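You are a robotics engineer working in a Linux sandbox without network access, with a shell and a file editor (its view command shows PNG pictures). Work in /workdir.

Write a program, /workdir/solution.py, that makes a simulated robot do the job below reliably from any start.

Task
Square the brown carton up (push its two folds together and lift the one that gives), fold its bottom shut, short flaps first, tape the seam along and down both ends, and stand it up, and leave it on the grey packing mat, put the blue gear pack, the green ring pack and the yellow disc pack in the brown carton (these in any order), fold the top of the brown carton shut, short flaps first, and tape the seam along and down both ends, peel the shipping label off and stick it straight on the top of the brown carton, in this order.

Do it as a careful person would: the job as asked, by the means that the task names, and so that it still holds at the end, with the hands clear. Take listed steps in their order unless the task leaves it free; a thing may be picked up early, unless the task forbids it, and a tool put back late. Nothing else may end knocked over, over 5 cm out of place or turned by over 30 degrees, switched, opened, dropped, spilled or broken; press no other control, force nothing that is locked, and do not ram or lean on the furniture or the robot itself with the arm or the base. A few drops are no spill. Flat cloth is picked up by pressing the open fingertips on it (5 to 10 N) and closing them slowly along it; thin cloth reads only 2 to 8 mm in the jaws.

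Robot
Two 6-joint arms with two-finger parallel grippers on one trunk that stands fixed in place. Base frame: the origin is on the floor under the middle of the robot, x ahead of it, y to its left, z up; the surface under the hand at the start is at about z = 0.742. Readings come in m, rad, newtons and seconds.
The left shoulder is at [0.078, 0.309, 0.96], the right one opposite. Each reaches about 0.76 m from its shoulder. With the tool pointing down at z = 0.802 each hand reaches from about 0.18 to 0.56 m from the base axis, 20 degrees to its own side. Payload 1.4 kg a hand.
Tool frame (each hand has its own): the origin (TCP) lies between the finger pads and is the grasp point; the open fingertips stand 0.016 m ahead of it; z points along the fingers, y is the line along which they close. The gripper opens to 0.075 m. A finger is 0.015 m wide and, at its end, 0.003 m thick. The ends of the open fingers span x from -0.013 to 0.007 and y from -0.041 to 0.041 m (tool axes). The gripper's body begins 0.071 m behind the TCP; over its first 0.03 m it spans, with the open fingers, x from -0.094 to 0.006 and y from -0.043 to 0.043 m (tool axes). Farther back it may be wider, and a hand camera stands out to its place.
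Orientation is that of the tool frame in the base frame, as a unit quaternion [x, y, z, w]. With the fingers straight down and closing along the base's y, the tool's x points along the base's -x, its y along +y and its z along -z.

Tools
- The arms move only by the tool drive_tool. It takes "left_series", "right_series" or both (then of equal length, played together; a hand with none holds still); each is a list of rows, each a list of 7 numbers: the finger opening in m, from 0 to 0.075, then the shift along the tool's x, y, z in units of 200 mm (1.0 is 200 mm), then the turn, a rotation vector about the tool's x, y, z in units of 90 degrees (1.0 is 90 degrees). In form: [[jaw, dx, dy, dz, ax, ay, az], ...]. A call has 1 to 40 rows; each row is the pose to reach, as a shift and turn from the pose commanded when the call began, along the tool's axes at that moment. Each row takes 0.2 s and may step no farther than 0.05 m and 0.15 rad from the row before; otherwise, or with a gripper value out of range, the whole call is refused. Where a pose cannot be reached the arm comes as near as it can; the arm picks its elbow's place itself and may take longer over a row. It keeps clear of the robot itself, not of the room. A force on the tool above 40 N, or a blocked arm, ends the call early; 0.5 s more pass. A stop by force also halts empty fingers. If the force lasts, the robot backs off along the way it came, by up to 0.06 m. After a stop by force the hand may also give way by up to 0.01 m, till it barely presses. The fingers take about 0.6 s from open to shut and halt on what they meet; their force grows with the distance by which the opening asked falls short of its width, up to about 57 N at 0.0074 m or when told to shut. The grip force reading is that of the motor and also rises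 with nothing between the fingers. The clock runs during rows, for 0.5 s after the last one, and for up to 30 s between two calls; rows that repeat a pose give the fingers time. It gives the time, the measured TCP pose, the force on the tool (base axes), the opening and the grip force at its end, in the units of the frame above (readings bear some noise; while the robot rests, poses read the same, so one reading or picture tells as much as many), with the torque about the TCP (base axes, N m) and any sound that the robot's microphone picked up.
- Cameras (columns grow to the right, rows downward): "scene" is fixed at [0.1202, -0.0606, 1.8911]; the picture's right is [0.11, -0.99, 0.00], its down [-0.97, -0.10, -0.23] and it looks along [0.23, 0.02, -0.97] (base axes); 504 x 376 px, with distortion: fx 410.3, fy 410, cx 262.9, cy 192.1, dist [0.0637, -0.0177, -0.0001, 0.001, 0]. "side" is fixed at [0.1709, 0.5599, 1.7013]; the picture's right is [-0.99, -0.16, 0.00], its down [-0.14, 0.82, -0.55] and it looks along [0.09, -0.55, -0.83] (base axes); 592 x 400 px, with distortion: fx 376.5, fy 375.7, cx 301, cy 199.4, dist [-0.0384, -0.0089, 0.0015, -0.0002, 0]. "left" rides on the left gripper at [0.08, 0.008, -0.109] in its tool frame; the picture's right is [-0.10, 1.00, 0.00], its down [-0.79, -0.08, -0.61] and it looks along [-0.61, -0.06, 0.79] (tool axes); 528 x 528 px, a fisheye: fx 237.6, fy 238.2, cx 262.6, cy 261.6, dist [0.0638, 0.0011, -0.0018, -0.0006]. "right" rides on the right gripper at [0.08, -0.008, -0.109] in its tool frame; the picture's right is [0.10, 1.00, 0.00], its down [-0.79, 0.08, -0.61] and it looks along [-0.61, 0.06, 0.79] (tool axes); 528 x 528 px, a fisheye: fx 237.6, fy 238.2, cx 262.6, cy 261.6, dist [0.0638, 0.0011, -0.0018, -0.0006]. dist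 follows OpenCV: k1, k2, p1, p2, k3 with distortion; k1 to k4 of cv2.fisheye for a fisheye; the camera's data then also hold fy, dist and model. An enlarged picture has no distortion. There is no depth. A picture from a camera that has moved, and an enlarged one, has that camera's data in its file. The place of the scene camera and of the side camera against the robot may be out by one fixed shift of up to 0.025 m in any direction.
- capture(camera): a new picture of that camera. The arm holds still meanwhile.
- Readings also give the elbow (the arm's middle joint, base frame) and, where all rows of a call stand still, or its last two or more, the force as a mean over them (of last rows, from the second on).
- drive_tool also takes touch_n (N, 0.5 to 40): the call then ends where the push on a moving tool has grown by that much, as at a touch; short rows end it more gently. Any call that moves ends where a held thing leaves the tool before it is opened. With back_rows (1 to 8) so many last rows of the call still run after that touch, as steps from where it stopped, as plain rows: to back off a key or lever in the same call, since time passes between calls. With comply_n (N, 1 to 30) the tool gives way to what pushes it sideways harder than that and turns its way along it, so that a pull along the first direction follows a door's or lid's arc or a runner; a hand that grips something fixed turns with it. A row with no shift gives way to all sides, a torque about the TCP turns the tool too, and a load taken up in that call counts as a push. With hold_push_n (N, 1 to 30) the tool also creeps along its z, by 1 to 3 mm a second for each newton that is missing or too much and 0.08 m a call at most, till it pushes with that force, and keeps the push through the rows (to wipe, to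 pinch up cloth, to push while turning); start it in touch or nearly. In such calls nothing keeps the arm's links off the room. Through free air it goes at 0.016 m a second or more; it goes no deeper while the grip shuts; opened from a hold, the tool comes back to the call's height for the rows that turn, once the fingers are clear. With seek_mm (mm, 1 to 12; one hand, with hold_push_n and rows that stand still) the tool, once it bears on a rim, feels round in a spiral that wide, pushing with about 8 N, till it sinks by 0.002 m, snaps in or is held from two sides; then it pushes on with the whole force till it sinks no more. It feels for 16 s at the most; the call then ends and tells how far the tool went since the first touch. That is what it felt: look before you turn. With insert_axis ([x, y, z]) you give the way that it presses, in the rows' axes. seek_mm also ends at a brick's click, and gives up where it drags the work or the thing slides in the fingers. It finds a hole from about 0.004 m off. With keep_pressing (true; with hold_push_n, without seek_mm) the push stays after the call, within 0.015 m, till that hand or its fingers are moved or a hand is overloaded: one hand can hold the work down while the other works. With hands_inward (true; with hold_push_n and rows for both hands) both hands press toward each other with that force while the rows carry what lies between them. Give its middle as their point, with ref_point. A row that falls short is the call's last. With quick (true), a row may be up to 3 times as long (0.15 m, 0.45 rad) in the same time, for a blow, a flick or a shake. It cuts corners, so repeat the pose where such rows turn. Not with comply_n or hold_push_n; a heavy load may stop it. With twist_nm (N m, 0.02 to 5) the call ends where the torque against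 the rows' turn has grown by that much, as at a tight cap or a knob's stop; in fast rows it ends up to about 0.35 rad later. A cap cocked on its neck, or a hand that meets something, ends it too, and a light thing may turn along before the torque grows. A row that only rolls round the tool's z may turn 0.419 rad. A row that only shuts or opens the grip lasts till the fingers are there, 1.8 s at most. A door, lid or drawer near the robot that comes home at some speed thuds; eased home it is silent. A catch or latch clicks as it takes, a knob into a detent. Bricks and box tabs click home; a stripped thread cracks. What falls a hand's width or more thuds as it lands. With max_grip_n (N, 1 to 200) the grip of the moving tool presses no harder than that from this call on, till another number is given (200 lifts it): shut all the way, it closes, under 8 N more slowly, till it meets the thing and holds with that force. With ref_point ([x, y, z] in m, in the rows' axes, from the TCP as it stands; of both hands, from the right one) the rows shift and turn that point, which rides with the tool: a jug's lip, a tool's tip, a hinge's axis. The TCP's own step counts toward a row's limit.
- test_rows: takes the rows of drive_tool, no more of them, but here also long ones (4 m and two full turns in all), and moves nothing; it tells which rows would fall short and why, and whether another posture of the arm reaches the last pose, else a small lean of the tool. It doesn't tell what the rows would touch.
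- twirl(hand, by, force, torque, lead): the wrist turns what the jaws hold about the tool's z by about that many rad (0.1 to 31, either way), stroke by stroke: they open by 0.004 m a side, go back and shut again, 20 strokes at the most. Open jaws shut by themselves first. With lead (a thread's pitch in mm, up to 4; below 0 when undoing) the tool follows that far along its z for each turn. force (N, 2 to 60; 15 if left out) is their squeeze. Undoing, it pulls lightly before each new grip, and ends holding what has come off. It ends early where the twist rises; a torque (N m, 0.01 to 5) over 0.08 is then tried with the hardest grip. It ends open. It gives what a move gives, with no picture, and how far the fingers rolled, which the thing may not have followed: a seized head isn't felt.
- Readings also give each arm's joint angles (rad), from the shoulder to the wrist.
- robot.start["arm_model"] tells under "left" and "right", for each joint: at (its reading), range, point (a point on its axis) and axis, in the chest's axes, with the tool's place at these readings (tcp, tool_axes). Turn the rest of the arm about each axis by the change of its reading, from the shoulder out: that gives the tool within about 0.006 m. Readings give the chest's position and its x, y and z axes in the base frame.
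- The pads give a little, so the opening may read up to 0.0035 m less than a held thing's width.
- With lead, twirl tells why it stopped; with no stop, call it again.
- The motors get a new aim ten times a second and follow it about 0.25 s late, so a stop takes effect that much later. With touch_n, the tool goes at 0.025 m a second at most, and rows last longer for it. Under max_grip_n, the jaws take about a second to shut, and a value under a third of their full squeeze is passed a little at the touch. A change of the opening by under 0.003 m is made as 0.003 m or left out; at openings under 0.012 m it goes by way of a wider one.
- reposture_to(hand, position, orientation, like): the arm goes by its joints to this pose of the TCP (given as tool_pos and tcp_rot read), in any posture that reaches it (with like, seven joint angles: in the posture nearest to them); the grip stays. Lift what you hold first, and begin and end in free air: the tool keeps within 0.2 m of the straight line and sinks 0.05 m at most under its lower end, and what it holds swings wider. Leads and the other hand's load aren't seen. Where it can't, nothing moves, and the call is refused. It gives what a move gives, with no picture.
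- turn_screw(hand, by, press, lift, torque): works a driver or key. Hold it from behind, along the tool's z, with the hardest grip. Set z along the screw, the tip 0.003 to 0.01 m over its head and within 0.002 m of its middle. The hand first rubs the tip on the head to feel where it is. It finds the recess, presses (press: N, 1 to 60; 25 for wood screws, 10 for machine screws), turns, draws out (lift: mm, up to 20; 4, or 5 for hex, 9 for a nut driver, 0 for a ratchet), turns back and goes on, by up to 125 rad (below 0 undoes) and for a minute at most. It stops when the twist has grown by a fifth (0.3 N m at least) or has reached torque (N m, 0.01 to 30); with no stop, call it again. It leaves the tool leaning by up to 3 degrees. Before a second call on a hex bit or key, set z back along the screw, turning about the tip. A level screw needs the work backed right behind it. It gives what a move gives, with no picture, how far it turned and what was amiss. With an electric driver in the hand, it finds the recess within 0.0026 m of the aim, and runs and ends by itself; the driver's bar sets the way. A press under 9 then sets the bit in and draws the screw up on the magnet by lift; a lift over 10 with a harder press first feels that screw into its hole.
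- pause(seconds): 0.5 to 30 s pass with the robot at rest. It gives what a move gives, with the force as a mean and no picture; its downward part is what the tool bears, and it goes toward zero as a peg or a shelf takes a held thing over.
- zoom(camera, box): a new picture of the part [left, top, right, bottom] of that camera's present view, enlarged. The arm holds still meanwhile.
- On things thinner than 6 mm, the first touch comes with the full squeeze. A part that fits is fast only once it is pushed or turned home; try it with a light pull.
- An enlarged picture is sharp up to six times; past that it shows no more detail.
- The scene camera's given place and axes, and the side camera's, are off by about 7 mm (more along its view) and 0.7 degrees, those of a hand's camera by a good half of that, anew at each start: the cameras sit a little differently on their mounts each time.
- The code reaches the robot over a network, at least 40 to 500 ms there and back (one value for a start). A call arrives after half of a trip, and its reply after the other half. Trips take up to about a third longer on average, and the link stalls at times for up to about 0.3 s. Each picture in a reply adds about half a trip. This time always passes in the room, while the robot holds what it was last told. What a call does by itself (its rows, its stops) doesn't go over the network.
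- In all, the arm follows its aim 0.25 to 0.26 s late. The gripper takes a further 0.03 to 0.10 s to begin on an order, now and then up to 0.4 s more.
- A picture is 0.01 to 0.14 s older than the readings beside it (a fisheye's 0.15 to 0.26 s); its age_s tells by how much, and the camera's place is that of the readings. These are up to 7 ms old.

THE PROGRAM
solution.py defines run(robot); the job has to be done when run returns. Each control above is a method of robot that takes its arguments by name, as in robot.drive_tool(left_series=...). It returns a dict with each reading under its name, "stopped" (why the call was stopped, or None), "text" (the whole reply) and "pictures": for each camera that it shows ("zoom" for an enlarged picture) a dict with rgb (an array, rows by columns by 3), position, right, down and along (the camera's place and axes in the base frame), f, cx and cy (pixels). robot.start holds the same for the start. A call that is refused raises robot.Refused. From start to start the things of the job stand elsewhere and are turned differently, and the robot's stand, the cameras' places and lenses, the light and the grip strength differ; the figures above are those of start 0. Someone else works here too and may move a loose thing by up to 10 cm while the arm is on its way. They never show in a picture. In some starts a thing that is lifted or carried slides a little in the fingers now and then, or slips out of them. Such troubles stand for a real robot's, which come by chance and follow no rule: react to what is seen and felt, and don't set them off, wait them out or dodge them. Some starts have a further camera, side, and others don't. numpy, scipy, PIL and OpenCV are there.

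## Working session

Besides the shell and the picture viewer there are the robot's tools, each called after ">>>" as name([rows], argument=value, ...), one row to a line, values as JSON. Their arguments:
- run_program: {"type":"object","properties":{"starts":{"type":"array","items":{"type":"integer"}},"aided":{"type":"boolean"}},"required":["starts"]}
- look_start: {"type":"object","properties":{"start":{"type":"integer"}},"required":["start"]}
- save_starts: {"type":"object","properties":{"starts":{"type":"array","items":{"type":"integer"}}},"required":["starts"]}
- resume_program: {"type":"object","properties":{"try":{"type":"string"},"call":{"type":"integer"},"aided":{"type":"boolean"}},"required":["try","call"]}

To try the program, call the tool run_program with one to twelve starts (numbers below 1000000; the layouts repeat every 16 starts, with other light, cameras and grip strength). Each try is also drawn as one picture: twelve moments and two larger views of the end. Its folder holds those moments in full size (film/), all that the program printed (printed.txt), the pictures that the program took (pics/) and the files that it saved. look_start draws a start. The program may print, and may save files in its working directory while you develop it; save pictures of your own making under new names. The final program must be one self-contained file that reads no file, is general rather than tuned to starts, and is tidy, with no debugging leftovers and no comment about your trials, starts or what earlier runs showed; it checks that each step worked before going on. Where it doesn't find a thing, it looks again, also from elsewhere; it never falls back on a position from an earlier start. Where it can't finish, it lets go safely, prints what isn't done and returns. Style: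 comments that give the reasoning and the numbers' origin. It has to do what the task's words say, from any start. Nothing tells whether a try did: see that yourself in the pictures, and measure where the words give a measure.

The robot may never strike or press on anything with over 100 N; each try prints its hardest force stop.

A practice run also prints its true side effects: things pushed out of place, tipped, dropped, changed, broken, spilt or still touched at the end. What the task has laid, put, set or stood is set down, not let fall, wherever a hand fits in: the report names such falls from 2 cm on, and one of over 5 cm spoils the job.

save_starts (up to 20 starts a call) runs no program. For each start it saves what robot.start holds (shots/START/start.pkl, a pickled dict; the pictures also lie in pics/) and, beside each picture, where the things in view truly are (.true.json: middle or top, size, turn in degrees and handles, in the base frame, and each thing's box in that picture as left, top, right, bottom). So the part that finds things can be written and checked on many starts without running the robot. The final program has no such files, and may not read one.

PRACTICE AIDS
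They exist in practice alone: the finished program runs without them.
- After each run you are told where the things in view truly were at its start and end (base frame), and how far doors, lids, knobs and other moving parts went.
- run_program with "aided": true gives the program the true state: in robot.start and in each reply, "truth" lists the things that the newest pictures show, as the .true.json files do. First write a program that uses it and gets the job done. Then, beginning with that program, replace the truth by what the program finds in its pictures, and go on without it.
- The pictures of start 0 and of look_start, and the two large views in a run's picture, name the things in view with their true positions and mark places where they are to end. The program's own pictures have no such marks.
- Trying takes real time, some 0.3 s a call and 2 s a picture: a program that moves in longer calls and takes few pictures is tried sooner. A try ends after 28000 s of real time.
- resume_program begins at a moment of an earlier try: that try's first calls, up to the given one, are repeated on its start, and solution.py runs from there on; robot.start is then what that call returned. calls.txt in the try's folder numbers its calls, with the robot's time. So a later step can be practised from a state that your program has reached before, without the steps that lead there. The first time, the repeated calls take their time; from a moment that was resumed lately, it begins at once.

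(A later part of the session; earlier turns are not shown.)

```bash
cd /workdir && cat prog/p5_carton.py prog/pz_dev.py; cat exp/f9.py exp/f2.py
```

```text
# ---------------------------------------------------------------------------------------------------------
# Handling the carton
# ---------------------------------------------------------------------------------------------------------
def see_carton(rig, carton, shift=0.008, yaw=4, shear=4, near=(4, 4, 4, 4), arms=None, scan=()):
    """Looks from both sides and corrects the carton, which may be off by about so much (m, degrees)."""
    views = []
    for arm in arms or rig.arms:
        views.append(look_from(rig, arm, carton.corners(), avoid=views))
    sd = np.r_[on_table(shift, yaw), shear, near, [2] * 4]
    before = carton.pose, carton.form
    if carton.fit(views, sd, reaches=(10, 7, 5, 3, 2)) < 0.65:
        first = carton.share, carton.pose, carton.form
        carton.pose, carton.form = before
        if carton.fit(views, 2.5 * sd, (1000, 400, 400, 400)) < first[0]:
            carton.share, carton.pose, carton.form = first
    for flap in scan:
        carton.scan(views, flap)
    if scan:
        carton.fit(views, np.r_[on_table(0.003, 2), np.full(9, 2)], reaches=(3, 2))
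    report(rig, carton, views, before)  #dev
    return views


def slide_flat(rig, carton, goal):
    """Takes the flat carton between two fingertips, by its folds or its flaps' edges, and slides it toward the
    goal, turning it by 40 degrees at most. Pressed on from above, it would stick to the mat."""
    by = np.clip(wrap(heading(goal[:3, 0]) - carton.yaw), -40, 40)
    quarters = round((carton.yaw + by / 2 + 90) / 90)
    rightward, forward = (turn(Z, -90 * quarters) @ v for v in (X, Y))
    half = LONG_CREASE + FLAP if quarters % 2 else (LENGTH + WIDTH) / 2
    flanks = np.array([(x, y, -1) for x in (0, -1) for y in (-0.47, 0.47)]).T      # the shut fingers' edges

    def grip(arm, feet, offset):
        inward = -MIRROR[arm.name] * rightward
        spot = offset * forward - half * inward
        spot[2] = 0.002 if spot[0] < -0.1 else 0.0055       # the right part of the flat stands 5 mm off the mat
        track = np.vstack([carry(feet[0], spot - 0.016 * inward + [0.035 * Z, 0 * Z]), carry(feet, spot)])
        normals = axes(feet) @ inward

        def make(azimuth, tilt, roll):
            R = attitude(heading(track[4] - ARM_BASE[arm.name]) + azimuth, tilt, roll)
            points = leading(R, normals[2])
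            rise = rise_of(R, points)
            # The tip has to meet the low edge with its very end, or with a flank that doesn't hang over it.
            square = ((normals[::4] @ R @ flanks / (R @ flanks)[:, 2:]).max((1, 2)) < 0.3) & (rise < 0.0045)
            return only(square, holding(track + rise[:, None, None] * Z, R[:, None], points[:, None])), points

        return *rig.plan(arm, "slide the carton", make, [(-110, 0, 110), (5, 30, 55), (-180, 180)],
                         dict.fromkeys((0, 1, 4, 6), {}), gap=0, but=["carton"], beside=FAR_AWAY), normals

    def plan(option):
        end = flat_pose(*place(goal)[:2] + (0, option[0]), carton.yaw + by, MAT_Z)
        feet = blend(carton.foot, end, np.linspace(0, 1, 5)[:, None])
        return {arm: grip(arm, feet, option[1]) for arm in rig.arms}, end

    grips, end = first_of(plan, list(itertools.product((0, -0.025, 0.025), (0, -0.045, 0.045, -0.09, 0.09))))
    for arm, (way, arm.point, normals) in grips.items():
        rig.travel(arm, way[0], 0)
        rig.settle(arm, way[1], step=0.012)
    rig.move({arm: shifted(way[2], 0.003 * normals[0]) for arm, (way, _, normals) in grips.items()}, step=0.005)
    rig.move({arm: way[2:] for arm, (way, _, normals) in grips.items()},
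             {arm: 3 * normals for arm, (way, _, normals) in grips.items()}, step=0.01, least=3, rest=2)
    note('   lag', *(fmt(arm.where() - carry(arm.aim, arm.point)) + fmt(arm.force, 1) for arm in grips), level=2)  #dev
    rig.move({arm: shifted(way[-1], np.array([0 * Z, -0.01 * normals[-1], 0.04 * Z - 0.01 * normals[-1]]))
              for arm, (way, _, normals) in grips.items()}, {arm: np.zeros((3, 3)) for arm in grips}, least=2)
    carton.lay(*place(end)[:2], carton.yaw + by, False)


def square_up(rig, carton):
    """The lower long flap stands 4 mm proud of the short flap above it. The left fingertip pins that ledge
    while the right hand pushes the right fold in and lifts it. The creases spring back by about 50 degrees,
    so the walls are led on to their stop at 135."""
    left, right = rig.arms
    shear = carton.form[0]
    wall = carton.foot @ pose(-X * WIDTH / 2 * cosd(shear))     # under the middle of the front wall
    ledge = -SHORT_CREASE - FLAP
    swept = wall @ pose((-0.1, 0, 0.08)), vec(0.2, -ledge, 0.07)        # by the rising flaps

    def make_pin(along, azimuth, tilt, roll):
        # The tip slides in just over the lower flap, till it has pushed the edge of the upper one on by 3 mm.
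        R = attitude(carton.yaw + azimuth, tilt, roll)
        points = leading(R, wall[:3, 1])
        spots = np.c_[along, 0 * along + ledge, 0.0045 + rise_of(R, points)]
        track = spots[:, None] + [(0, -0.018, 0.025), (0, -0.014, 0), (0, 0.003, 0)]
        return holding(carry(wall, track), R[:, None], points[:, None]), points

    pin, left.point = rig.plan(left, "pin the carton", make_pin,
                               [(-0.03, 0.015, 0.022), (45, 65, 85), (35, 50, 56), (-105, -90, -75)],
                               {0: {}, 1: {}, 2: {"touched": [swept]}}, gap=0, but=["carton"], beside=FAR_AWAY)

    # The lower one of the open right fingers slips under the fold and follows the right wall round its crease.
    angles = np.linspace(max(shear - 10, 0), 138, 15)
    radius = WIDTH - 0.012 - 0.0002 * np.minimum(angles, 90)
    arc = np.c_[LENGTH / 2 + radius * cosd(angles), 0 * angles, 0.003 + radius * sind(angles)]
    arc = np.vstack([arc[0] + (0.04, 0, 0.025), arc[0] + X * 0.035, arc])
    # Each of the four creases resists with some 0.2 N m more once it has yielded.
    pushes = np.interp(angles, (20, 90), (0, 5))[:, None] * np.c_[-sind(angles), 0 * angles, cosd(angles)]

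    def make_lift(across, azimuth, tilt, side):
        side = np.where(side > 0, 1, -1)
        lower = np.outer(side, Y) * (OPEN / 2 + 0.0015) + TIP
        R = attitude(carton.yaw + azimuth, tilt, 90 * side)
        return holding(carry(wall, across[:, None, None] * Y + arc), R[:, None], lower[:, None]), lower

    lift, right.point = rig.plan(right, "lift the fold", make_lift,
                                 [(-0.04, -0.025, 0.04), (110, 135, 160), (35, 45, 55), (-1, 1)],
                                 {0: {"but": ()}, 1: {}, 2: {}, 11: {}, 16: {}}, gap=OPEN, but=["carton"],
                                 beside=left.spheres(left.joints(pin[2])[0], 0))
    rig.travel(right, lift[0], OPEN)
    rig.travel(left, pin[0], 0)
    rig.settle(left, pin[1], step=0.012)
    rig.shift(left, place(pin[2]) - place(pin[1]), step=0.004)
    rig.move({left: shifted(pin[2], -Z * 0.002)}, {left: 2 * wall[:3, 1] - 8 * Z}, least=4, rest=1)
    rig.settle(right, lift[1], step=0.012)
    pushes = pushes @ axes(wall).T
    rig.move({right: lift[2:7]}, {right: pushes[:5]}, step=0.005)
    rig.move({right: lift[7:]}, {right: pushes[5:]}, step=0.008, rest=6)
    watch(rig, right, left)  #dev
    back = [k for k in range(13, -1, -1) if angles[k] > 65]
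    rig.move({right: lift[2:][back]}, {right: 0 * Z}, step=0.012)
    rig.move({left: [pin[2], pin[0]], right: [right.aim, shifted(right.aim, wall[:3, 0] * 0.03)]},
             {left: np.zeros((2, 3))}, least=2)
    carton.pose = shifted(carton.pose, wall[:3, 0] * WIDTH / 2 * (cosd(84) - cosd(shear)))
    carton.form = carton.posed(shear=84).form


def stand_up(rig, carton, goal):
    """The right hand pinches the upper long flap, carries the lying carton to the goal and swings it up onto its
    far end. The wrist can't make the whole quarter turn, so the hand begins ahead of the flap. In the air the
    carton's weight bends that flap by some 11 degrees; it lands on its front edge and is tipped upright on that."""
    arm = rig.right
    edge = vec(0, -WIDTH / 2 - THICK, -LONG_CREASE - (THICK / 2 if carton.form[5] > 45 else FLAP))
    angles, lifts = vec(0, 15, 35, 55, 70, 70, 80, 90), vec(0, 0.02, 0.035, 0.035, 0.03, 0, 0, 0)
    edges = blend(carton.foot @ pose(-Y * edge[2]), goal @ pose(Y * edge[1]), vec(0, 0.05, 0.4, 0.8, 1, 1, 1, 1)[:, None])
    poses = edges @ pose(np.outer(lifts, Z), turn(X, 90 - angles)) @ pose(-edge)
    crease = vec(WIDTH / 2 * cosd(carton.form[0]), WIDTH / 2 + THICK / 2, LONG_CREASE)
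    level = carton.pose @ pose(crease, turn(X, carton.form[3]))

    def make(along, height, swing, ahead, behind, side):
        grips = pose(np.c_[along, 0 * along, height], turn(Y, swing) @ turn(Z, (side > 0) * 180) @ DOWN)
        leads = (np.outer(ahead, (1, 0.8, 0.4, 0, 0, 0, 0, 0)) - np.outer(behind, (0, 0, 0, 0, 0, 0, 0.4, 1))
                 + (0, 3, 8, 12, 11, 8, 3, 0))
        ways = poses @ pose(crease, turn(X, -leads)) @ grips[:, None]
        first, back = pose(place(level @ grips), axes(ways[:, 0])), (FLAP + 0.026 - height)[:, None]
        return [np.concatenate([shifted(first, back * level[:3, 2])[:, None], first[:, None], ways,
                                shifted(ways[:, -1], back * (Z - 0.5 * goal[:3, 1]))[:, None]], 1)]

    way, = rig.plan(arm, "stand the carton up", make,
                    [(-0.05, 0.01, 0.07), (0.03, 0.042, 0.055), (-25, 0, 45), (15, 22, 32), (0, 2, 14), (-1, 1)],
                    {0: {}, 1: {"but": ()}, 3: {}, 6: {}, 9: {}, 10: {}}, gap=0.06, but=["carton"], beside=FAR_AWAY)
    arm.point = 0 * Z
    rig.park(rig.left)
    rig.travel(arm, way[0], 0.06)
    rig.move({arm: way[1]}, step=0.012, rest=1)
    rig.set_jaw(arm, 0)
    if not 0.0005 < arm.gap < 0.007:
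        rig.set_jaw(arm, 0.06)
        rig.move({arm: way[0]})
        raise Mishap("the flap wasn't caught")
    rig.move({arm: way[2:7]}, step=0.012, rest=2)
    watch(rig, arm)  #dev
    rig.move({arm: way[7:-1]}, step=0.008, rest=2)
    watch(rig, arm)  #dev
    rig.set_jaw(arm, 0.04)
    rig.move({arm: way[-1]})
    carton.lay(*place(goal)[:2], heading(goal[:3, 0]), True)


# ---- development only
import pickle, glob, os, time as _time
np.set_printoptions(precision=4, suppress=True, linewidth=200)
LEVEL = 1; SPY = [None]
def note(*a, level=1):
    if level <= LEVEL: print(*a)
class Spy:
    """wraps the robot: keeps truth, prints odd lines"""
    def __init__(s, robot, n=0):
        s.r = robot; s.fake = 0; s.truth = {}; s.start = robot.start; s.Refused = robot.Refused; s.n = n; s.last = robot.start; s.note(robot.start); s.t0 = _time.time(); SPY[0] = s
    def note(s, r):
        for t in r.get('truth') or []: s.truth[t['name']] = t
        if 'time' in r: s.last = r
    def __getattr__(s, k):
        f = getattr(s.r, k)
        def g(**kw):
            s.n += 1; r = f(**kw); s.note(r)
            extra = [l[:150] for l in r['text'].split('\n') if l and not l.startswith(('time', 'left_', 'right_', 'chest', 'left joints', 'right joints', 'stops so far', 'heard: rip'))]
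            if extra and k == 'drive_tool': print('   >>', s.n, extra)
            return r
        return g
def pack_view(v): return dict(lens=v.lens, frame=v.frame, white=v.white, shown=np.packbits(v.shown), fit=v.fit)
def unpack_view(d):
    v = View(d['lens'], d['frame']); v.white = d['white']; v.shown = np.unpackbits(d['shown'])[:v.shown.size].reshape(v.shown.shape); v.fit = d['fit']; return v
def fmt(v, k=1e3, n=0): return '[' + ' '.join('%.*f' % (n, x * k) for x in np.ravel(v)) + ']'
class _P(pickle.Pickler):
    def persistent_id(s, o):
        if isinstance(o, Spy): return ('spy',)
        if isinstance(o, type) and globals().get(o.__name__) is o and o.__name__ in ('Rig', 'Arm', 'Thing', 'Carton', 'Job', 'View'): return ('cls', o.__name__)
class _U(pickle.Unpickler):
    def persistent_load(s, p): return SPY[0] if p[0] == 'spy' else globals()[p[1]]
def dump(o, f):
    with open(f, 'wb') as h: _P(h).dump(o)
def undump(f):
    with open(f, 'rb') as h: return _U(h).load()
def mark(job, name):
    s = SPY[0]; note('== %s at call %d, t %.0f, real %.0f' % (name, s.n, s.last['time'], _time.time() - s.t0))
    if not getattr(s, 'fake', 0): dump((job, s.truth), 'state_%d.pkl' % s.n)
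def resume(robot, f):
    s = Spy(robot, int(f.split('_')[-1][:-4])); job, t = undump('/workdir/runs/' + f); s.truth = {**t, **s.truth}; return job
def to_model(rig): return rig.mat @ pose(-vec(*SPY[0].truth['grey packing mat']['top']))
def angles():
    T = SPY[0].truth; return ' '.join(''.join(w[0] for w in k.split()[2:]) + '=%.0f' % t['now'] for k, t in sorted(T.items(), key=lambda kt: kt[0].split()[::-1]) if k.startswith('brown carton') and 'now' in t)
def peek(rig, what, cam='scene'):
    if LEVEL < 2 or getattr(SPY[0], 'fake', 0): return
    rig.read(rig.robot.capture(camera=cam)); t = SPY[0].truth.get('brown carton')
    if t: print('   peek', what, t['centre'], t['yaw'], t['tilt'], angles())
def report(rig, thing, views, before):
    s = SPY[0]
    if getattr(s, 'fake', 0): return
    dump(dict(views=[pack_view(v) for v in views], thing=thing, before=before, truth=s.truth, mat=rig.mat), 'look_%d.pkl' % s.n)
    note('  saw', s.n, thing.name, '%.2f' % thing.share, fmt(place(thing.pose)), 'yaw %.1f' % heading(thing.pose[:3, 0]), fmt(thing.form, 1), 'moved', fmt(place(thing.pose) - place(before[0])))
    t = s.truth.get('brown carton')
    if t and thing.name == 'carton':
        F = thing.pose @ thing.layout(thing.form); p = carry(to_model(rig), vec(*t['centre'])); d = place(F[[0, 2]]) - p; k = norm(d).argmin()
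        note('      err', fmt(d[k], n=1), '%.1f' % wrap(thing.yaw - heading(rig.mat[:3, 0]) - t['yaw'], 180), angles())
def watch(rig, *arms, level=2):
    """pictures that don't teach the model, and how each arm stands against its aim"""
    if LEVEL < level or SPY[0].fake: return
    for a in arms: rig.read(rig.robot.capture(camera=a.name))
    print('   watch', SPY[0].n, *(a.name[0] + fmt(a.where() - carry(a.aim, a.point)) + fmt(a.force, 1) for a in arms), angles())
FREE = []
def explain(rig, arm, what, way, free, values, checks, scene):
    FREE.append((free, arm.name[0] + '.' + what))
    if not (LEVEL >= 3 or LEVEL >= 1 and free < 0.3): return
    o = []
    for T, (k, special) in zip(way, checks.items()):
        s = {**scene, **special}; f = rig.freedom(arm, T[None], **s)[0]; q, room = arm.joints(T); sp = arm.spheres(q, s.get('gap')); but = s.get('but', ())
        if f > free + .1 or f > .9: continue
        d = {n: box_gaps(sp, b) for n, b in rig.boxes.items() if n not in but and n != 'table'}
        d.update({t.name.split()[0] + str(j): box_gaps(sp, b) for t in rig.things if t.name not in but for j, b in enumerate(t.boxes())})
        behind = (carry(T, TIP) - sp[:, :3]) @ T[:3, 2]; behind[HAND_SPHERES:] = 1
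        d.update({'T%d' % j: np.where(behind < s.get('tip', .02), 1, box_gaps(sp, b)) for j, b in enumerate([*s.get('touched', ()), rig.boxes['table']])})
        am = np.clip(.2 * behind, .005, .02); n = min(d, key=lambda n: (d[n] / am).min()); i = (d[n] / am).argmin()
        other = s.get('beside'); ap = sphere_gap(sp, rig.other(arm).body() if other is None else other)
        m = np.r_[q - arm.error[:6] - JOINT_LOW, JOINT_HIGH - q + arm.error[:6]]; j = 'reach' if m.min() > room + 1e-6 else 'j%d%s' % (m.argmin() % 6 + 1, '-+'[m.argmin() // 6])
        o.append('%d:%s' % (k, j if abs(room / .2 - f) < 1e-6 else 'arm%.0f#%d' % (ap * 1e3, np.argmin([sphere_gap(x[None], rig.other(arm).body() if other is None else other) for x in sp])) if abs((ap - .01) / .03 - f) < 1e-6 else '%s#%d=%.0f' % (n, i, d[n][i] * 1e3)))
    print('   plan %s %s %.2f' % (arm.name[0], what, free), '[' + ' '.join('%.0f' % (v * 1e3 if abs(v) < .3 else v) for v in values) + ']', *o)
def zoom(rig, arm, p, size):
    if SPY[0].fake: return
    v = take_view(rig, arm); px = v.project(p); d = norm(p - place(v.frame)); h = min(max(v.lens['f'] * size / d / 2, 30), 200); px = np.clip(px, h, 527 - h)
    rig.robot.zoom(camera=arm.name, box=[int(px[0] - h), int(px[1] - h), int(px[0] + h), int(px[1] + h)]); return v
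TRACE = [0]
def brief(rig):
    t = SPY[0].truth.get('brown carton'); return '%s %.0f t%.0f ' % (fmt(t['centre']), t['yaw'], t['tilt']) + ' '.join(a for a in angles().split() if a[1] in TRACE[1:] or a[1] == 'w' and a[0] == 'r')
def traced(rig, arms, k):
    if not TRACE[0] or SPY[0].fake: return
    if k % TRACE[0] == 0: rig.read(rig.robot.capture(camera='scene'))
    print('    t', SPY[0].n, k, *(a.name[0] + fmt(-a.lag()) + 'F' + fmt(a.push, 1) for a in arms), brief(rig) if k % TRACE[0] == 0 else '')

def run(robot):
    global LEVEL; LEVEL=3
    rig=resume(robot,'067_start22/state_88.pkl'); carton,gun,feeder=rig.things[:3]; L,R=rig.arms
    TRACE[:]=2,'b'
    for f in ('left','right','front','back'):
        fold_flap(rig,carton,f,True); see_carton(rig,carton,.02,8,scan=[f]); mark(rig,f)

def run(robot):
    global LEVEL; LEVEL=1
    spy=Spy(robot); rig=Rig(spy); views=get_bearings(rig)
    carton=Carton(); things=[carton,new_gun(),new_feeder()]+[new_pack(c) for c in PACK_SIZES]
    for t in things: print(t.name,'%.2f'%find_anywhere(t,views,rig.mat),end='; ')
    face_flat_right(carton,nearest_views(views,place(carton.pose),6)); rig.things=things; del rig.boxes['unseen']
    report(rig,carton,[],(carton.pose,0)); mark(rig,'found')
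    m=place(rig.mat); y=np.clip(-.12,m[1]+.06,m[1]+.09); goal=flat_pose(max(.42,m[0]-.14),y,-85,MAT_Z)
    g=flat_pose(np.clip(.49,m[0]-.06,m[0]+.05),y,-96,MAT_Z)@pose(X*.075)
    print('slide goal',fmt(place(g)))
    for k in range(5):
        if (abs(place(g)-place(carton.foot))<(.015,.035,1)).all() and abs(wrap(carton.yaw+96))<7: break
        slide_flat(rig,carton,g); see_carton(rig,carton,.02,8,.5,(1,)*4)
    LEVEL=2; mark(rig,"slid"); square_up(rig,carton); see_carton(rig,carton,shear=8); mark(rig,'squared')
    print('stand goal',fmt(place(goal)))
    stand_up(rig,carton,goal); see_carton(rig,carton,.015); mark(rig,'stood')
```

```bash
cd /workdir && cat prog/p3_vision.py
```

```text
# ---------------------------------------------------------------------------------------------------------
# Pictures, and fitting shapes to them
# ---------------------------------------------------------------------------------------------------------
# Colours are told by the logarithms of red / green and green / blue, less those of the white table. These
# keep their values through shadow, exposure and colour cast. The third range is the logarithm of the brightness
# against the picture's light parts. All were measured in hand pictures.
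COLOURS = {"card": ((0.11, 0.34), (0.17, 0.56), (-2.4, 9)),
           "blue": ((-0.9, -0.17), (-0.9, -0.15), (-2.4, 9)),
           "green": ((-1.0, -0.2), (0.05, 0.7), (-2.4, 9)),
           "yellow": ((-0.12, 0.3), (0.62, 2.0), (-2.4, 9)),
           "orange": ((0.32, 0.75), (0.55, 1.4), (-2.4, 9)),
           "red": ((0.55, 1.8), (-0.15, 0.5), (-2.4, 9)),
           "dark": ((-0.2, 0.1), (-0.25, 0.15), (-9, -0.72)),
           "white": ((-0.15, 0.15), (-0.2, 0.2), (-0.5, 9))}
MAT_TINT = vec(-0.04, -0.05)


class View:
    """A picture of a hand's fisheye camera, and where that camera truly stood."""

    def __init__(self, picture, frame):
        self.lens, self.frame = picture, frame
        self.rgb = cv2.GaussianBlur(picture["rgb"].astype(np.float32), (0, 0), 0.6)
        self.log = np.log(cv2.GaussianBlur(self.rgb, (0, 0), 0.7) + 2)
        self.white, self.masks = np.zeros(2), {}
        rows, columns = np.indices(self.rgb.shape[:2])
        self.shown = (np.hypot(columns - picture["cx"], rows - picture["cy"]) < 1.16 * picture["f"]).astype(np.uint8)
        self.light = np.percentile(self.log[self.shown > 0, 1], 92)

    def project(self, points):
        p = (points - place(self.frame)) @ axes(self.frame)
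        off_axis = norm(p[..., :2]) + 1e-12
        angle = np.minimum(np.arctan2(off_axis, p[..., 2]), 1.7)
        radius = angle * np.polyval([*self.lens["dist"][::-1], 1], angle ** 2)
        focal = vec(self.lens["f"], self.lens["fy"])
        return p[..., :2] * (radius / off_axis)[..., None] * focal + (self.lens["cx"], self.lens["cy"])

    @staticmethod
    def sample(image, pixels):
        """The image's values at any array of pixels; zero outside."""
        flat = pixels.reshape(-1, 2).astype(np.float32)
        grid = np.resize(flat, (len(flat) // 1024 + 1, 1024, 2))
        values = cv2.remap(image, grid, None, cv2.INTER_LINEAR)
        return values.reshape(-1, *image.shape[2:])[:len(flat)].reshape(pixels.shape[:-1] + image.shape[2:])

    def sees(self, points):
        return self.sample(self.shown, self.project(points)) > 0

    def hide(self, spheres):
        """Blanks an arm: its spheres, and the hulls of both fingers and of the gripper's body."""
        distance = norm(spheres[:, :3] - place(self.frame))
        pixels = self.project(spheres[:, :3]).astype(np.int32)
        for first, last in ((0, 28), (28, 56), (56, 71)):
            hull = cv2.convexHull(pixels[first:last])
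            if self.lens["f"] * 1.6 > np.ptp(hull, axis=0).max() or distance[first:last].max() < 0.25:
                cv2.fillConvexPoly(self.shown, hull, 0)
        for pixel, radius, away in zip(pixels, spheres[:, 3] + 0.004, distance):
            if away > 0.09:     # nearer ones are the camera and its stalk
                cv2.circle(self.shown, pixel.tolist(), int(self.lens["f"] * radius / away) + 2, 0, -1)

    def hide_box(self, frame, half):
        """Blanks the top and the +x side of a box."""
        for face in (((1, 1, 1), (-1, 1, 1), (-1, -1, 1), (1, -1, 1)), ((1, 1, 1), (1, -1, 1), (1, -1, -1), (1, 1, -1))):
            rim = carry(frame, polygon(half * face, 0.005)[0])
            cv2.fillPoly(self.shown, [self.project(rim).astype(np.int32)], 0)

    def tint(self, log):
        return -np.diff(log, axis=-1) - self.white

    def coloured(self, log, colour):
        low, high = np.transpose(COLOURS[colour])
        values = np.concatenate([self.tint(log), log.max(-1, keepdims=True) - self.light], -1)
        # An overexposed channel is in truth brighter than it reads, so a ratio may be larger, too.
        glare = np.concatenate([log[..., :2] > math.log(246), log[..., :1] > 9], -1) * np.maximum(low, 0) * 0.6
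        return ((values > low - glare) & (values < high)).all(-1)

    def shows(self, points, colour):
        """+1 where a point's pixel has the colour, -1 where it hasn't, 0 where the picture can't tell."""
        if colour not in self.masks:
            mask = self.coloured(self.log, colour).astype(np.uint8) * self.shown
            if colour in ("blue", "green", "yellow"):       # the packs' white labels count as part of them
                mask = cv2.morphologyEx(mask, cv2.MORPH_CLOSE, np.ones((3, 3)))
                for contour in cv2.findContours(mask, cv2.RETR_EXTERNAL, cv2.CHAIN_APPROX_SIMPLE)[0]:
                    cv2.fillConvexPoly(mask, cv2.convexHull(contour), 1)
            self.masks[colour] = (2 * mask.astype(np.float32) - 1) * self.shown
        return self.sample(self.masks[colour], self.project(points))

    def edges(self, points, along, outward, reach, accept):
        """Searches across the image of each edge point, `reach` pixels either way, for the nearest strong step
        whose colours inside and outside pass `accept`. Gives pixels, normals, and which were found."""
        pixels = self.project(points)
        tangent = unit(self.project(points + 0.001 * along) - pixels)
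        normal = tangent[:, ::-1] * (-1, 1)
        normal *= np.sign(((self.project(points + 0.001 * outward) - pixels) * normal).sum(1))[:, None]
        offsets = np.arange(-reach - 3, reach + 3.1, 0.5)
        line = pixels[:, None] + offsets[:, None] * normal[:, None]
        rgb = sum(self.sample(self.rgb, line + k * tangent[:, None]) for k in (-1.5, 0, 1.5)) / 3
        log, shown = np.log(rgb + 2), self.sample(self.shown, line) > 0
        size = norm(rgb[:, 4:] - rgb[:, :-4])[:, 3:-3]
        before, here, after = size[:, :-2], size[:, 1:-1], size[:, 2:]
        contrast = here / (norm(rgb[:, 6:-6]) + 20)
        good = (here > before) & (here >= after) & (contrast > 0.04) & shown[:, :-12] & shown[:, 12:]
        good &= accept(log[:, 1:-11], log[:, 11:-1])
        score = good * np.minimum(contrast, 0.15) * np.exp(-(offsets[6:-6] / reach) ** 2)
        pick = np.arange(len(points)), score.argmax(1)
        peak = (before[pick] - after[pick]) / (before[pick] - 2 * here[pick] + after[pick] - 1e-6)
        found = offsets[6:-6][pick[1]] + 0.25 * np.clip(peak, -1, 1)
        return pixels + found[:, None] * normal, normal, good[pick]


def search(score, mean, cov, counts, rng):
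    """Cross-entropy search: draws guesses, keeps the best tenth and draws again round those."""
    best, spread = np.array([mean], float), cov
    for count in counts:
        guesses = best[rng.integers(0, len(best), count)] + rng.multivariate_normal(0 * mean, spread, count)
        guesses = np.vstack([best, guesses])
        doubt = ((guesses - mean) @ np.linalg.inv(cov) * (guesses - mean)).sum(1)
        best = guesses[np.argsort(0.002 * doubt - score(guesses))[:max(count // 25, 4)]]
        spread = 0.25 * spread + 0.3 * np.cov(best.T).reshape(cov.shape) * (len(best) > len(mean))
    return best[0]


def match(view, outline, frames, reach):
    """The edges found near an outline (part, place in it, pixel, normal), and how many should have been found."""
    part, local, along, outward, accept = outline(view, frames)
    points = np.einsum("nij,nj->ni", axes(frames)[part], local) + place(frames)[part]
    along, outward = (np.einsum("nij,nj->ni", axes(frames)[part], d) for d in (along, outward))
    pixels, normal, found = view.edges(points, along, outward, reach, accept)
    return (part[found], local[found], pixels[found], normal[found]), view.sees(points).sum()


def refine(views, frames, outline, x, mean, cov, reaches):
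    """Fits the parameters x of a shape to edges, with shrinking reach (pixels). frames(x) gives the poses of its
    parts; outline(view, frames) its edge points in that view: part, place, direction and outward normal in the
    part's frame, and the test of their colours. Gives x, its covariance, and the share of points that fit."""
    prior = np.linalg.inv(cov)
    for reach in reaches:
        matches, expected = zip(*(match(view, outline, frames(x), reach) for view in views))

        def misses(guess):
            T = frames(guess)
            return np.concatenate([
                ((view.project(np.einsum("nij,nj->ni", axes(T)[part], local) + place(T)[part]) - pixels)
                 * normal).sum(1) for view, (part, local, pixels, normal) in zip(views, matches)])

        J, miss, scale = slope(misses, x), misses(x), max(0.25 * reach, 0.6)
        step = np.zeros(len(x))
        for _ in range(5):
            # Neighbouring points err alike, so each counts as if it were some times less sure.
            weight = 1 / (1 + ((miss + J @ step) / scale) ** 2) ** 2 / (1.5 * scale) ** 2
            information = J.T @ (J * weight[:, None]) + prior
            step = -np.linalg.solve(information, J.T @ (weight * miss) + prior @ (x - mean))
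        x = x + step
    return x, np.linalg.inv(information), (np.abs(misses(x)) < 1.2).sum() / max(sum(expected), 30)


def polygon(corners, spacing, closed=True):
    """Points along a line of corners, with its direction there."""
    corners = np.array(corners, float)
    points, along = [], []
    for a, b in zip(corners, np.roll(corners, -1, 0)[:len(corners) - (not closed)]):
        count = max(int(norm(b - a) / spacing), 2)
        points += list(np.linspace(a, b, count + 2)[1:-1])
        along += [unit(b - a)] * count
    return np.array(points), np.array(along)


# ---------------------------------------------------------------------------------------------------------
# Calibration by the mat's outline and by the fingers' own outline
# ---------------------------------------------------------------------------------------------------------
MAT_Z, TABLE_Z = 0.742, 0.740
MAT_HALF = vec(0.16, 0.215, 0.001)      # measured in pictures
MAT_POINTS, MAT_ALONG = polygon([MAT_HALF * (i, j, 0) for i, j in ((1, 1), (-1, 1), (-1, -1), (1, -1))], 0.008)
MAT_OUTWARD = np.cross(MAT_ALONG, Z)
# What the arm's model leaves unexplained in one picture (m, rad).
PICTURE_SD = np.r_[np.full(3, 0.0007), np.radians([0.15] * 3)]


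def mat_to_table(inside, outside):
    """The table is about e^0.65 times as bright as the mat, alike in all three colours."""
    step = outside - inside
    return (step.min(-1) > 0.3) & (step.max(-1) < 1.0) & (np.ptp(step, axis=-1) < 0.22)


def mat_likeness(view, mats, width):
    """For a stack of mat poses: the share of the outline that has mat just inside and table just outside."""
    inside, outside = (view.project(carry(mats, MAT_POINTS[::3] + MAT_OUTWARD[::3] * w)) for w in (-width, width))
    shown = view.sample(view.shown, inside) * view.sample(view.shown, outside)
    return (mat_to_table(view.sample(view.log, inside), view.sample(view.log, outside)) * shown).mean(-1)


def fit_mat(view, mat, cov):
    """The twist by which the camera stood off view.frame, given its covariance; and how well the mat fits."""
    def seen_as(twist):
        return view.frame @ inverse(nudged(view.frame, twist)) @ mat

    def outline(*_):
        return np.zeros(len(MAT_POINTS), int), MAT_POINTS, MAT_ALONG, MAT_OUTWARD, mat_to_table

    none = np.zeros(6)
    doubt = np.percentile(norm(slope(lambda t: view.project(carry(seen_as(t), MAT_POINTS)), none)
                               @ np.linalg.cholesky(cov)).max(1), 75)
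    guess = none
    if doubt > 2.5:     # pixels
        guess = search(lambda t: sum(mat_likeness(view, seen_as(t), w) for w in (0.005, 0.012, 0.025)),
                       none, cov, (3000, 800, 800, 800, 800), np.random.default_rng(0))
    return refine([view], lambda t: seen_as(t)[None], outline, guess, none, cov, (7, 5, 3, 2))


def learn(arm, J, cov, change, cov_after):
    """Passes what was learnt about a quantity (slope J by the arm's errors) on to these errors."""
    gain = arm.error_cov @ J.T @ np.linalg.inv(cov)
    arm.set_error(arm.error + gain @ change)
    arm.error_cov = arm.error_cov - gain @ (cov - cov_after) @ gain.T


def given_frame(picture):
    return pose(picture["position"], np.transpose([picture["right"], picture["down"], picture["along"]]))


def camera_model(arm, picture):
    """The camera's true pose as a function of the arm's errors."""
    mount, angles = inverse(arm.reading) @ given_frame(picture), arm.link_angles()
    return lambda error: arm.pose_at(angles, error) @ nudged(mount, error[12:])


def take_view(rig, arm):
    """A picture of this hand. Where the mat shows, it corrects the camera's pose and the arm's model."""
    picture = rig.read(rig.robot.capture(camera=arm.name))["pictures"][arm.name]
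    camera = camera_model(arm, picture)
    view = View(picture, camera(arm.error))
    view.fit = 0
    for each in rig.arms:
        view.hide(each.spheres(each.joints(each.pose)[0], each.gap))
    view.hide_box(*rig.boxes["crossbar"])
    if rig.mat is not None:
        J = slope(lambda error: twist_between(view.frame, camera(error)), arm.error)
        loaded = norm(arm.push) + 9.81 * arm.mass
        cov = J @ arm.error_cov @ J.T + np.diag((PICTURE_SD * (1 + loaded / 2)) ** 2)
        twist, cov_after, view.fit = fit_mat(view, rig.mat, cov)
        if view.fit > 0.25 and twist @ np.linalg.solve(cov, twist) < 50:
            learn(arm, J, cov, twist, cov_after)
            view.frame = nudged(view.frame, twist)
            inside, outside = (view.sample(view.log, view.project(carry(rig.mat, MAT_POINTS + MAT_OUTWARD * w)))
                               for w in (-0.005, 0.005))
            good = mat_to_table(inside, outside)
            if good.sum() > 25:
                arm.tints.append(np.median(view.tint(inside[good]), 0) - MAT_TINT)
    if arm.tints:
        view.white = np.median(arm.tints, 0)
    return view


def calibrate_mount(arm, views, given_mount):
    """Ties the fingertips to the camera. The brightest value of each pixel over several pictures shows the dark
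    open fingers on a light ground; their outline (tool frame) was measured in such pictures."""
    corners = [(-0.0391, 0.0378, -0.03), (-0.0078, 0.0378, 0.016), (0.0052, 0.0378, 0.016),
               (0.0052, 0.0406, 0.016), (0.0077, 0.0438, -0.0141), (0.0077, 0.0505, -0.03)]
    points, along = polygon(corners, 0.0025, closed=False)
    outward = np.where(points[:, 1:2] < 0.0379, -Y, np.where(points[:, 2:] > 0.0159, Z, Y))
    points, along, outward = (np.vstack([a, a * (1, -1, 1)]) for a in (points, along, outward))
    view = View(dict(views[0].lens, rgb=np.max([v.lens["rgb"] for v in views], 0)), given_mount)

    def seen_as(twist):
        return given_mount @ inverse(nudged(given_mount, twist))

    def likeness(twists):
        inside, outside = (view.sample(view.log, view.project(carry(seen_as(twists), points + outward * w)))
                           for w in (-0.0012, 0.0012))
        return np.clip((outside - inside).min(-1), 0, 0.8).mean(-1)

    def outline(*_):
        return np.zeros(len(points), int), points, along, outward, lambda i, o: (o - i).min(-1) > 0.35

    mean, cov = arm.error[12:], arm.error_cov[12:, 12:]
    guess = search(likeness, mean, 2 * cov, (2000, 500, 500, 500), np.random.default_rng(0))
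    twist, cov_after, fit = refine([view], lambda t: seen_as(t)[None], outline, guess, mean, cov, (5, 3, 3))
    if fit > 0.6:
        learn(arm, np.eye(18)[12:], cov, twist - mean, cov_after)


def in_sight(arm, tools, points):
    """For a stack of tool poses: the share of the points that the hand's camera shows beside its fingers."""
    p = (carry(inverse(tools), points) - camera_place(arm.name)) @ turn(Y, -37.7)
    angle = np.arctan2(norm(p[..., :2]), p[..., 2])
    down, aside = np.moveaxis(unit(p[..., :2]) * angle[..., None] * (-1, 1), -1, 0)
    return ((angle < 1.08) & (down < np.maximum(-0.1, np.abs(aside) - 0.42))).mean(-1)


def viewpoints(rig, arm, points, distance, elevation=(35, 90), count=3000):
    """Tool poses, free and within reach, from which the camera shows most of the points; and that share."""
    rng = rig.rng
    R = attitude(rng.uniform(-180, 180, count), 90 - rng.uniform(*elevation, count), rng.uniform(-180, 180, count))
    eye = points.mean(0) - R @ (turn(Y, -10) @ Z) * rng.uniform(*distance, (count, 1))
    tools = holding(eye, R, camera_place(arm.name))
    tools = tools[arm.joints(tools)[1] > 0.2][:300]
    tools = tools[gaps(arm.spheres(arm.joints(tools)[0]), rig.obstacles(), rig.other(arm).body()).min(-1) > 0.03]
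    return tools, in_sight(arm, tools, points)


def find_mat(rig):
    """First sight of the mat, from high over the middle of the right arm's reach."""
    arm = rig.right
    for y, azimuth in ((-0.25, 0), (-0.2, 30), (-0.35, -15)):
        rig.travel(arm, pose((0.33, y, 1.03), attitude(azimuth, 20)))
        view = take_view(rig, arm)

        def mats(x):    # the mat's x and y, and a turn of the camera
            moved = nudged(view.frame, np.concatenate([0 * x[..., 2:], x[..., 2:]], -1))
            return view.frame @ inverse(moved) @ flat_pose(x[..., 0], x[..., 1], 0, MAT_Z)

        x = search(lambda x: sum(mat_likeness(view, mats(x), w) for w in (0.005, 0.012, 0.025)),
                   vec(0.48, y, 0, 0, 0), np.diag(vec(0.12, 0.14, 0.035, 0.035, 0.06) ** 2),
                   (20000, 3000, 1500, 1500, 1500, 1500), rig.rng)
        rig.mat = flat_pose(x[0], x[1], 0, MAT_Z)
        if take_view(rig, arm).fit > 0.45:
            return
        rig.mat, arm.error_cov = None, np.diag(ERROR_SD ** 2)
        arm.set_error(ERROR_MEAN)
    raise Mishap("the grey mat is not to be seen")


def calibrate(rig, arm):
    """Looks at the mat from where the arm's model is least sure, till five pictures have shown it well.
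    Gives these, and the hand's mean place in them: true, and as read."""
    outline, views, places = carry(rig.mat, MAT_POINTS[::4]), [], []
    for _ in range(10):
        tools, share = viewpoints(rig, arm, outline, (0.28, 0.62), (25, 90))
        tools = tools[share >= min(0.8, 0.9 * share.max())][:25]
        angles = arm.joints(tools)[0] - arm.error[:6]
        J = slope(lambda error: twist_between(tools, arm.pose_at(angles, error)), arm.error)
        doubt = np.linalg.slogdet(J @ arm.error_cov @ J.transpose(0, 2, 1) + np.diag(PICTURE_SD ** 2))[1]
        rig.travel(arm, tools[np.argmax(doubt - norm(angles - arm.q) if views else -norm(angles - arm.q))], OPEN)
        view = take_view(rig, arm)
        if view.fit > 0.4:
            views.append(view)
            places.append((place(arm.pose), place(arm.reading)))
        if len(views) == 5:
            calibrate_mount(arm, views, inverse(arm.reading) @ given_frame(view.lens))
            return views, np.mean(places, 0)
    raise Mishap(f"the {arm.name} camera doesn't show the mat well enough")


def get_bearings(rig):
    """Finds the mat and calibrates both arms by it. Gives the pictures that were taken on the way."""
    # Till the things are found, all the table counts as covered a hand high.
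    rig.boxes["unseen"] = pose((0.7, 0, MAT_Z)), vec(0.6, 1.2, 0.09)
    rig.park(rig.left)
    find_mat(rig)
    # A leaflet on a stand leans back behind the mat; the arms keep out of that whole space.
    leaflet, half = pose((0.39, -0.09, 0.07), turn(Y, 36)), vec(0.11, 0.3, 0.2)
    rig.boxes["leaflet"] = rig.mat @ leaflet, half
    views, (true, read) = calibrate(rig, rig.right)
    # The first sight of the mat was some centimetres off, and the arm's base has taken that up. Readings of
    # the hand's place err by only a few millimetres, so they tell how to move everything back.
    back = pose(read * (1, 1, 0), spin(Z, -rig.right.error[11])) @ pose(-true * (1, 1, 0))
    rig.mat = back @ rig.mat
    rig.boxes["leaflet"] = rig.mat @ leaflet, half
    origin, error = pose(ARM_BASE["right"]), rig.right.error.copy()
    error[6:12] = twist_between(origin, back @ rig.right.base() @ origin)
    rig.right.set_error(error)
    for view in views:
        view.frame = back @ view.frame
    rig.park(rig.right)
    return views + calibrate(rig, rig.left)[0]
```

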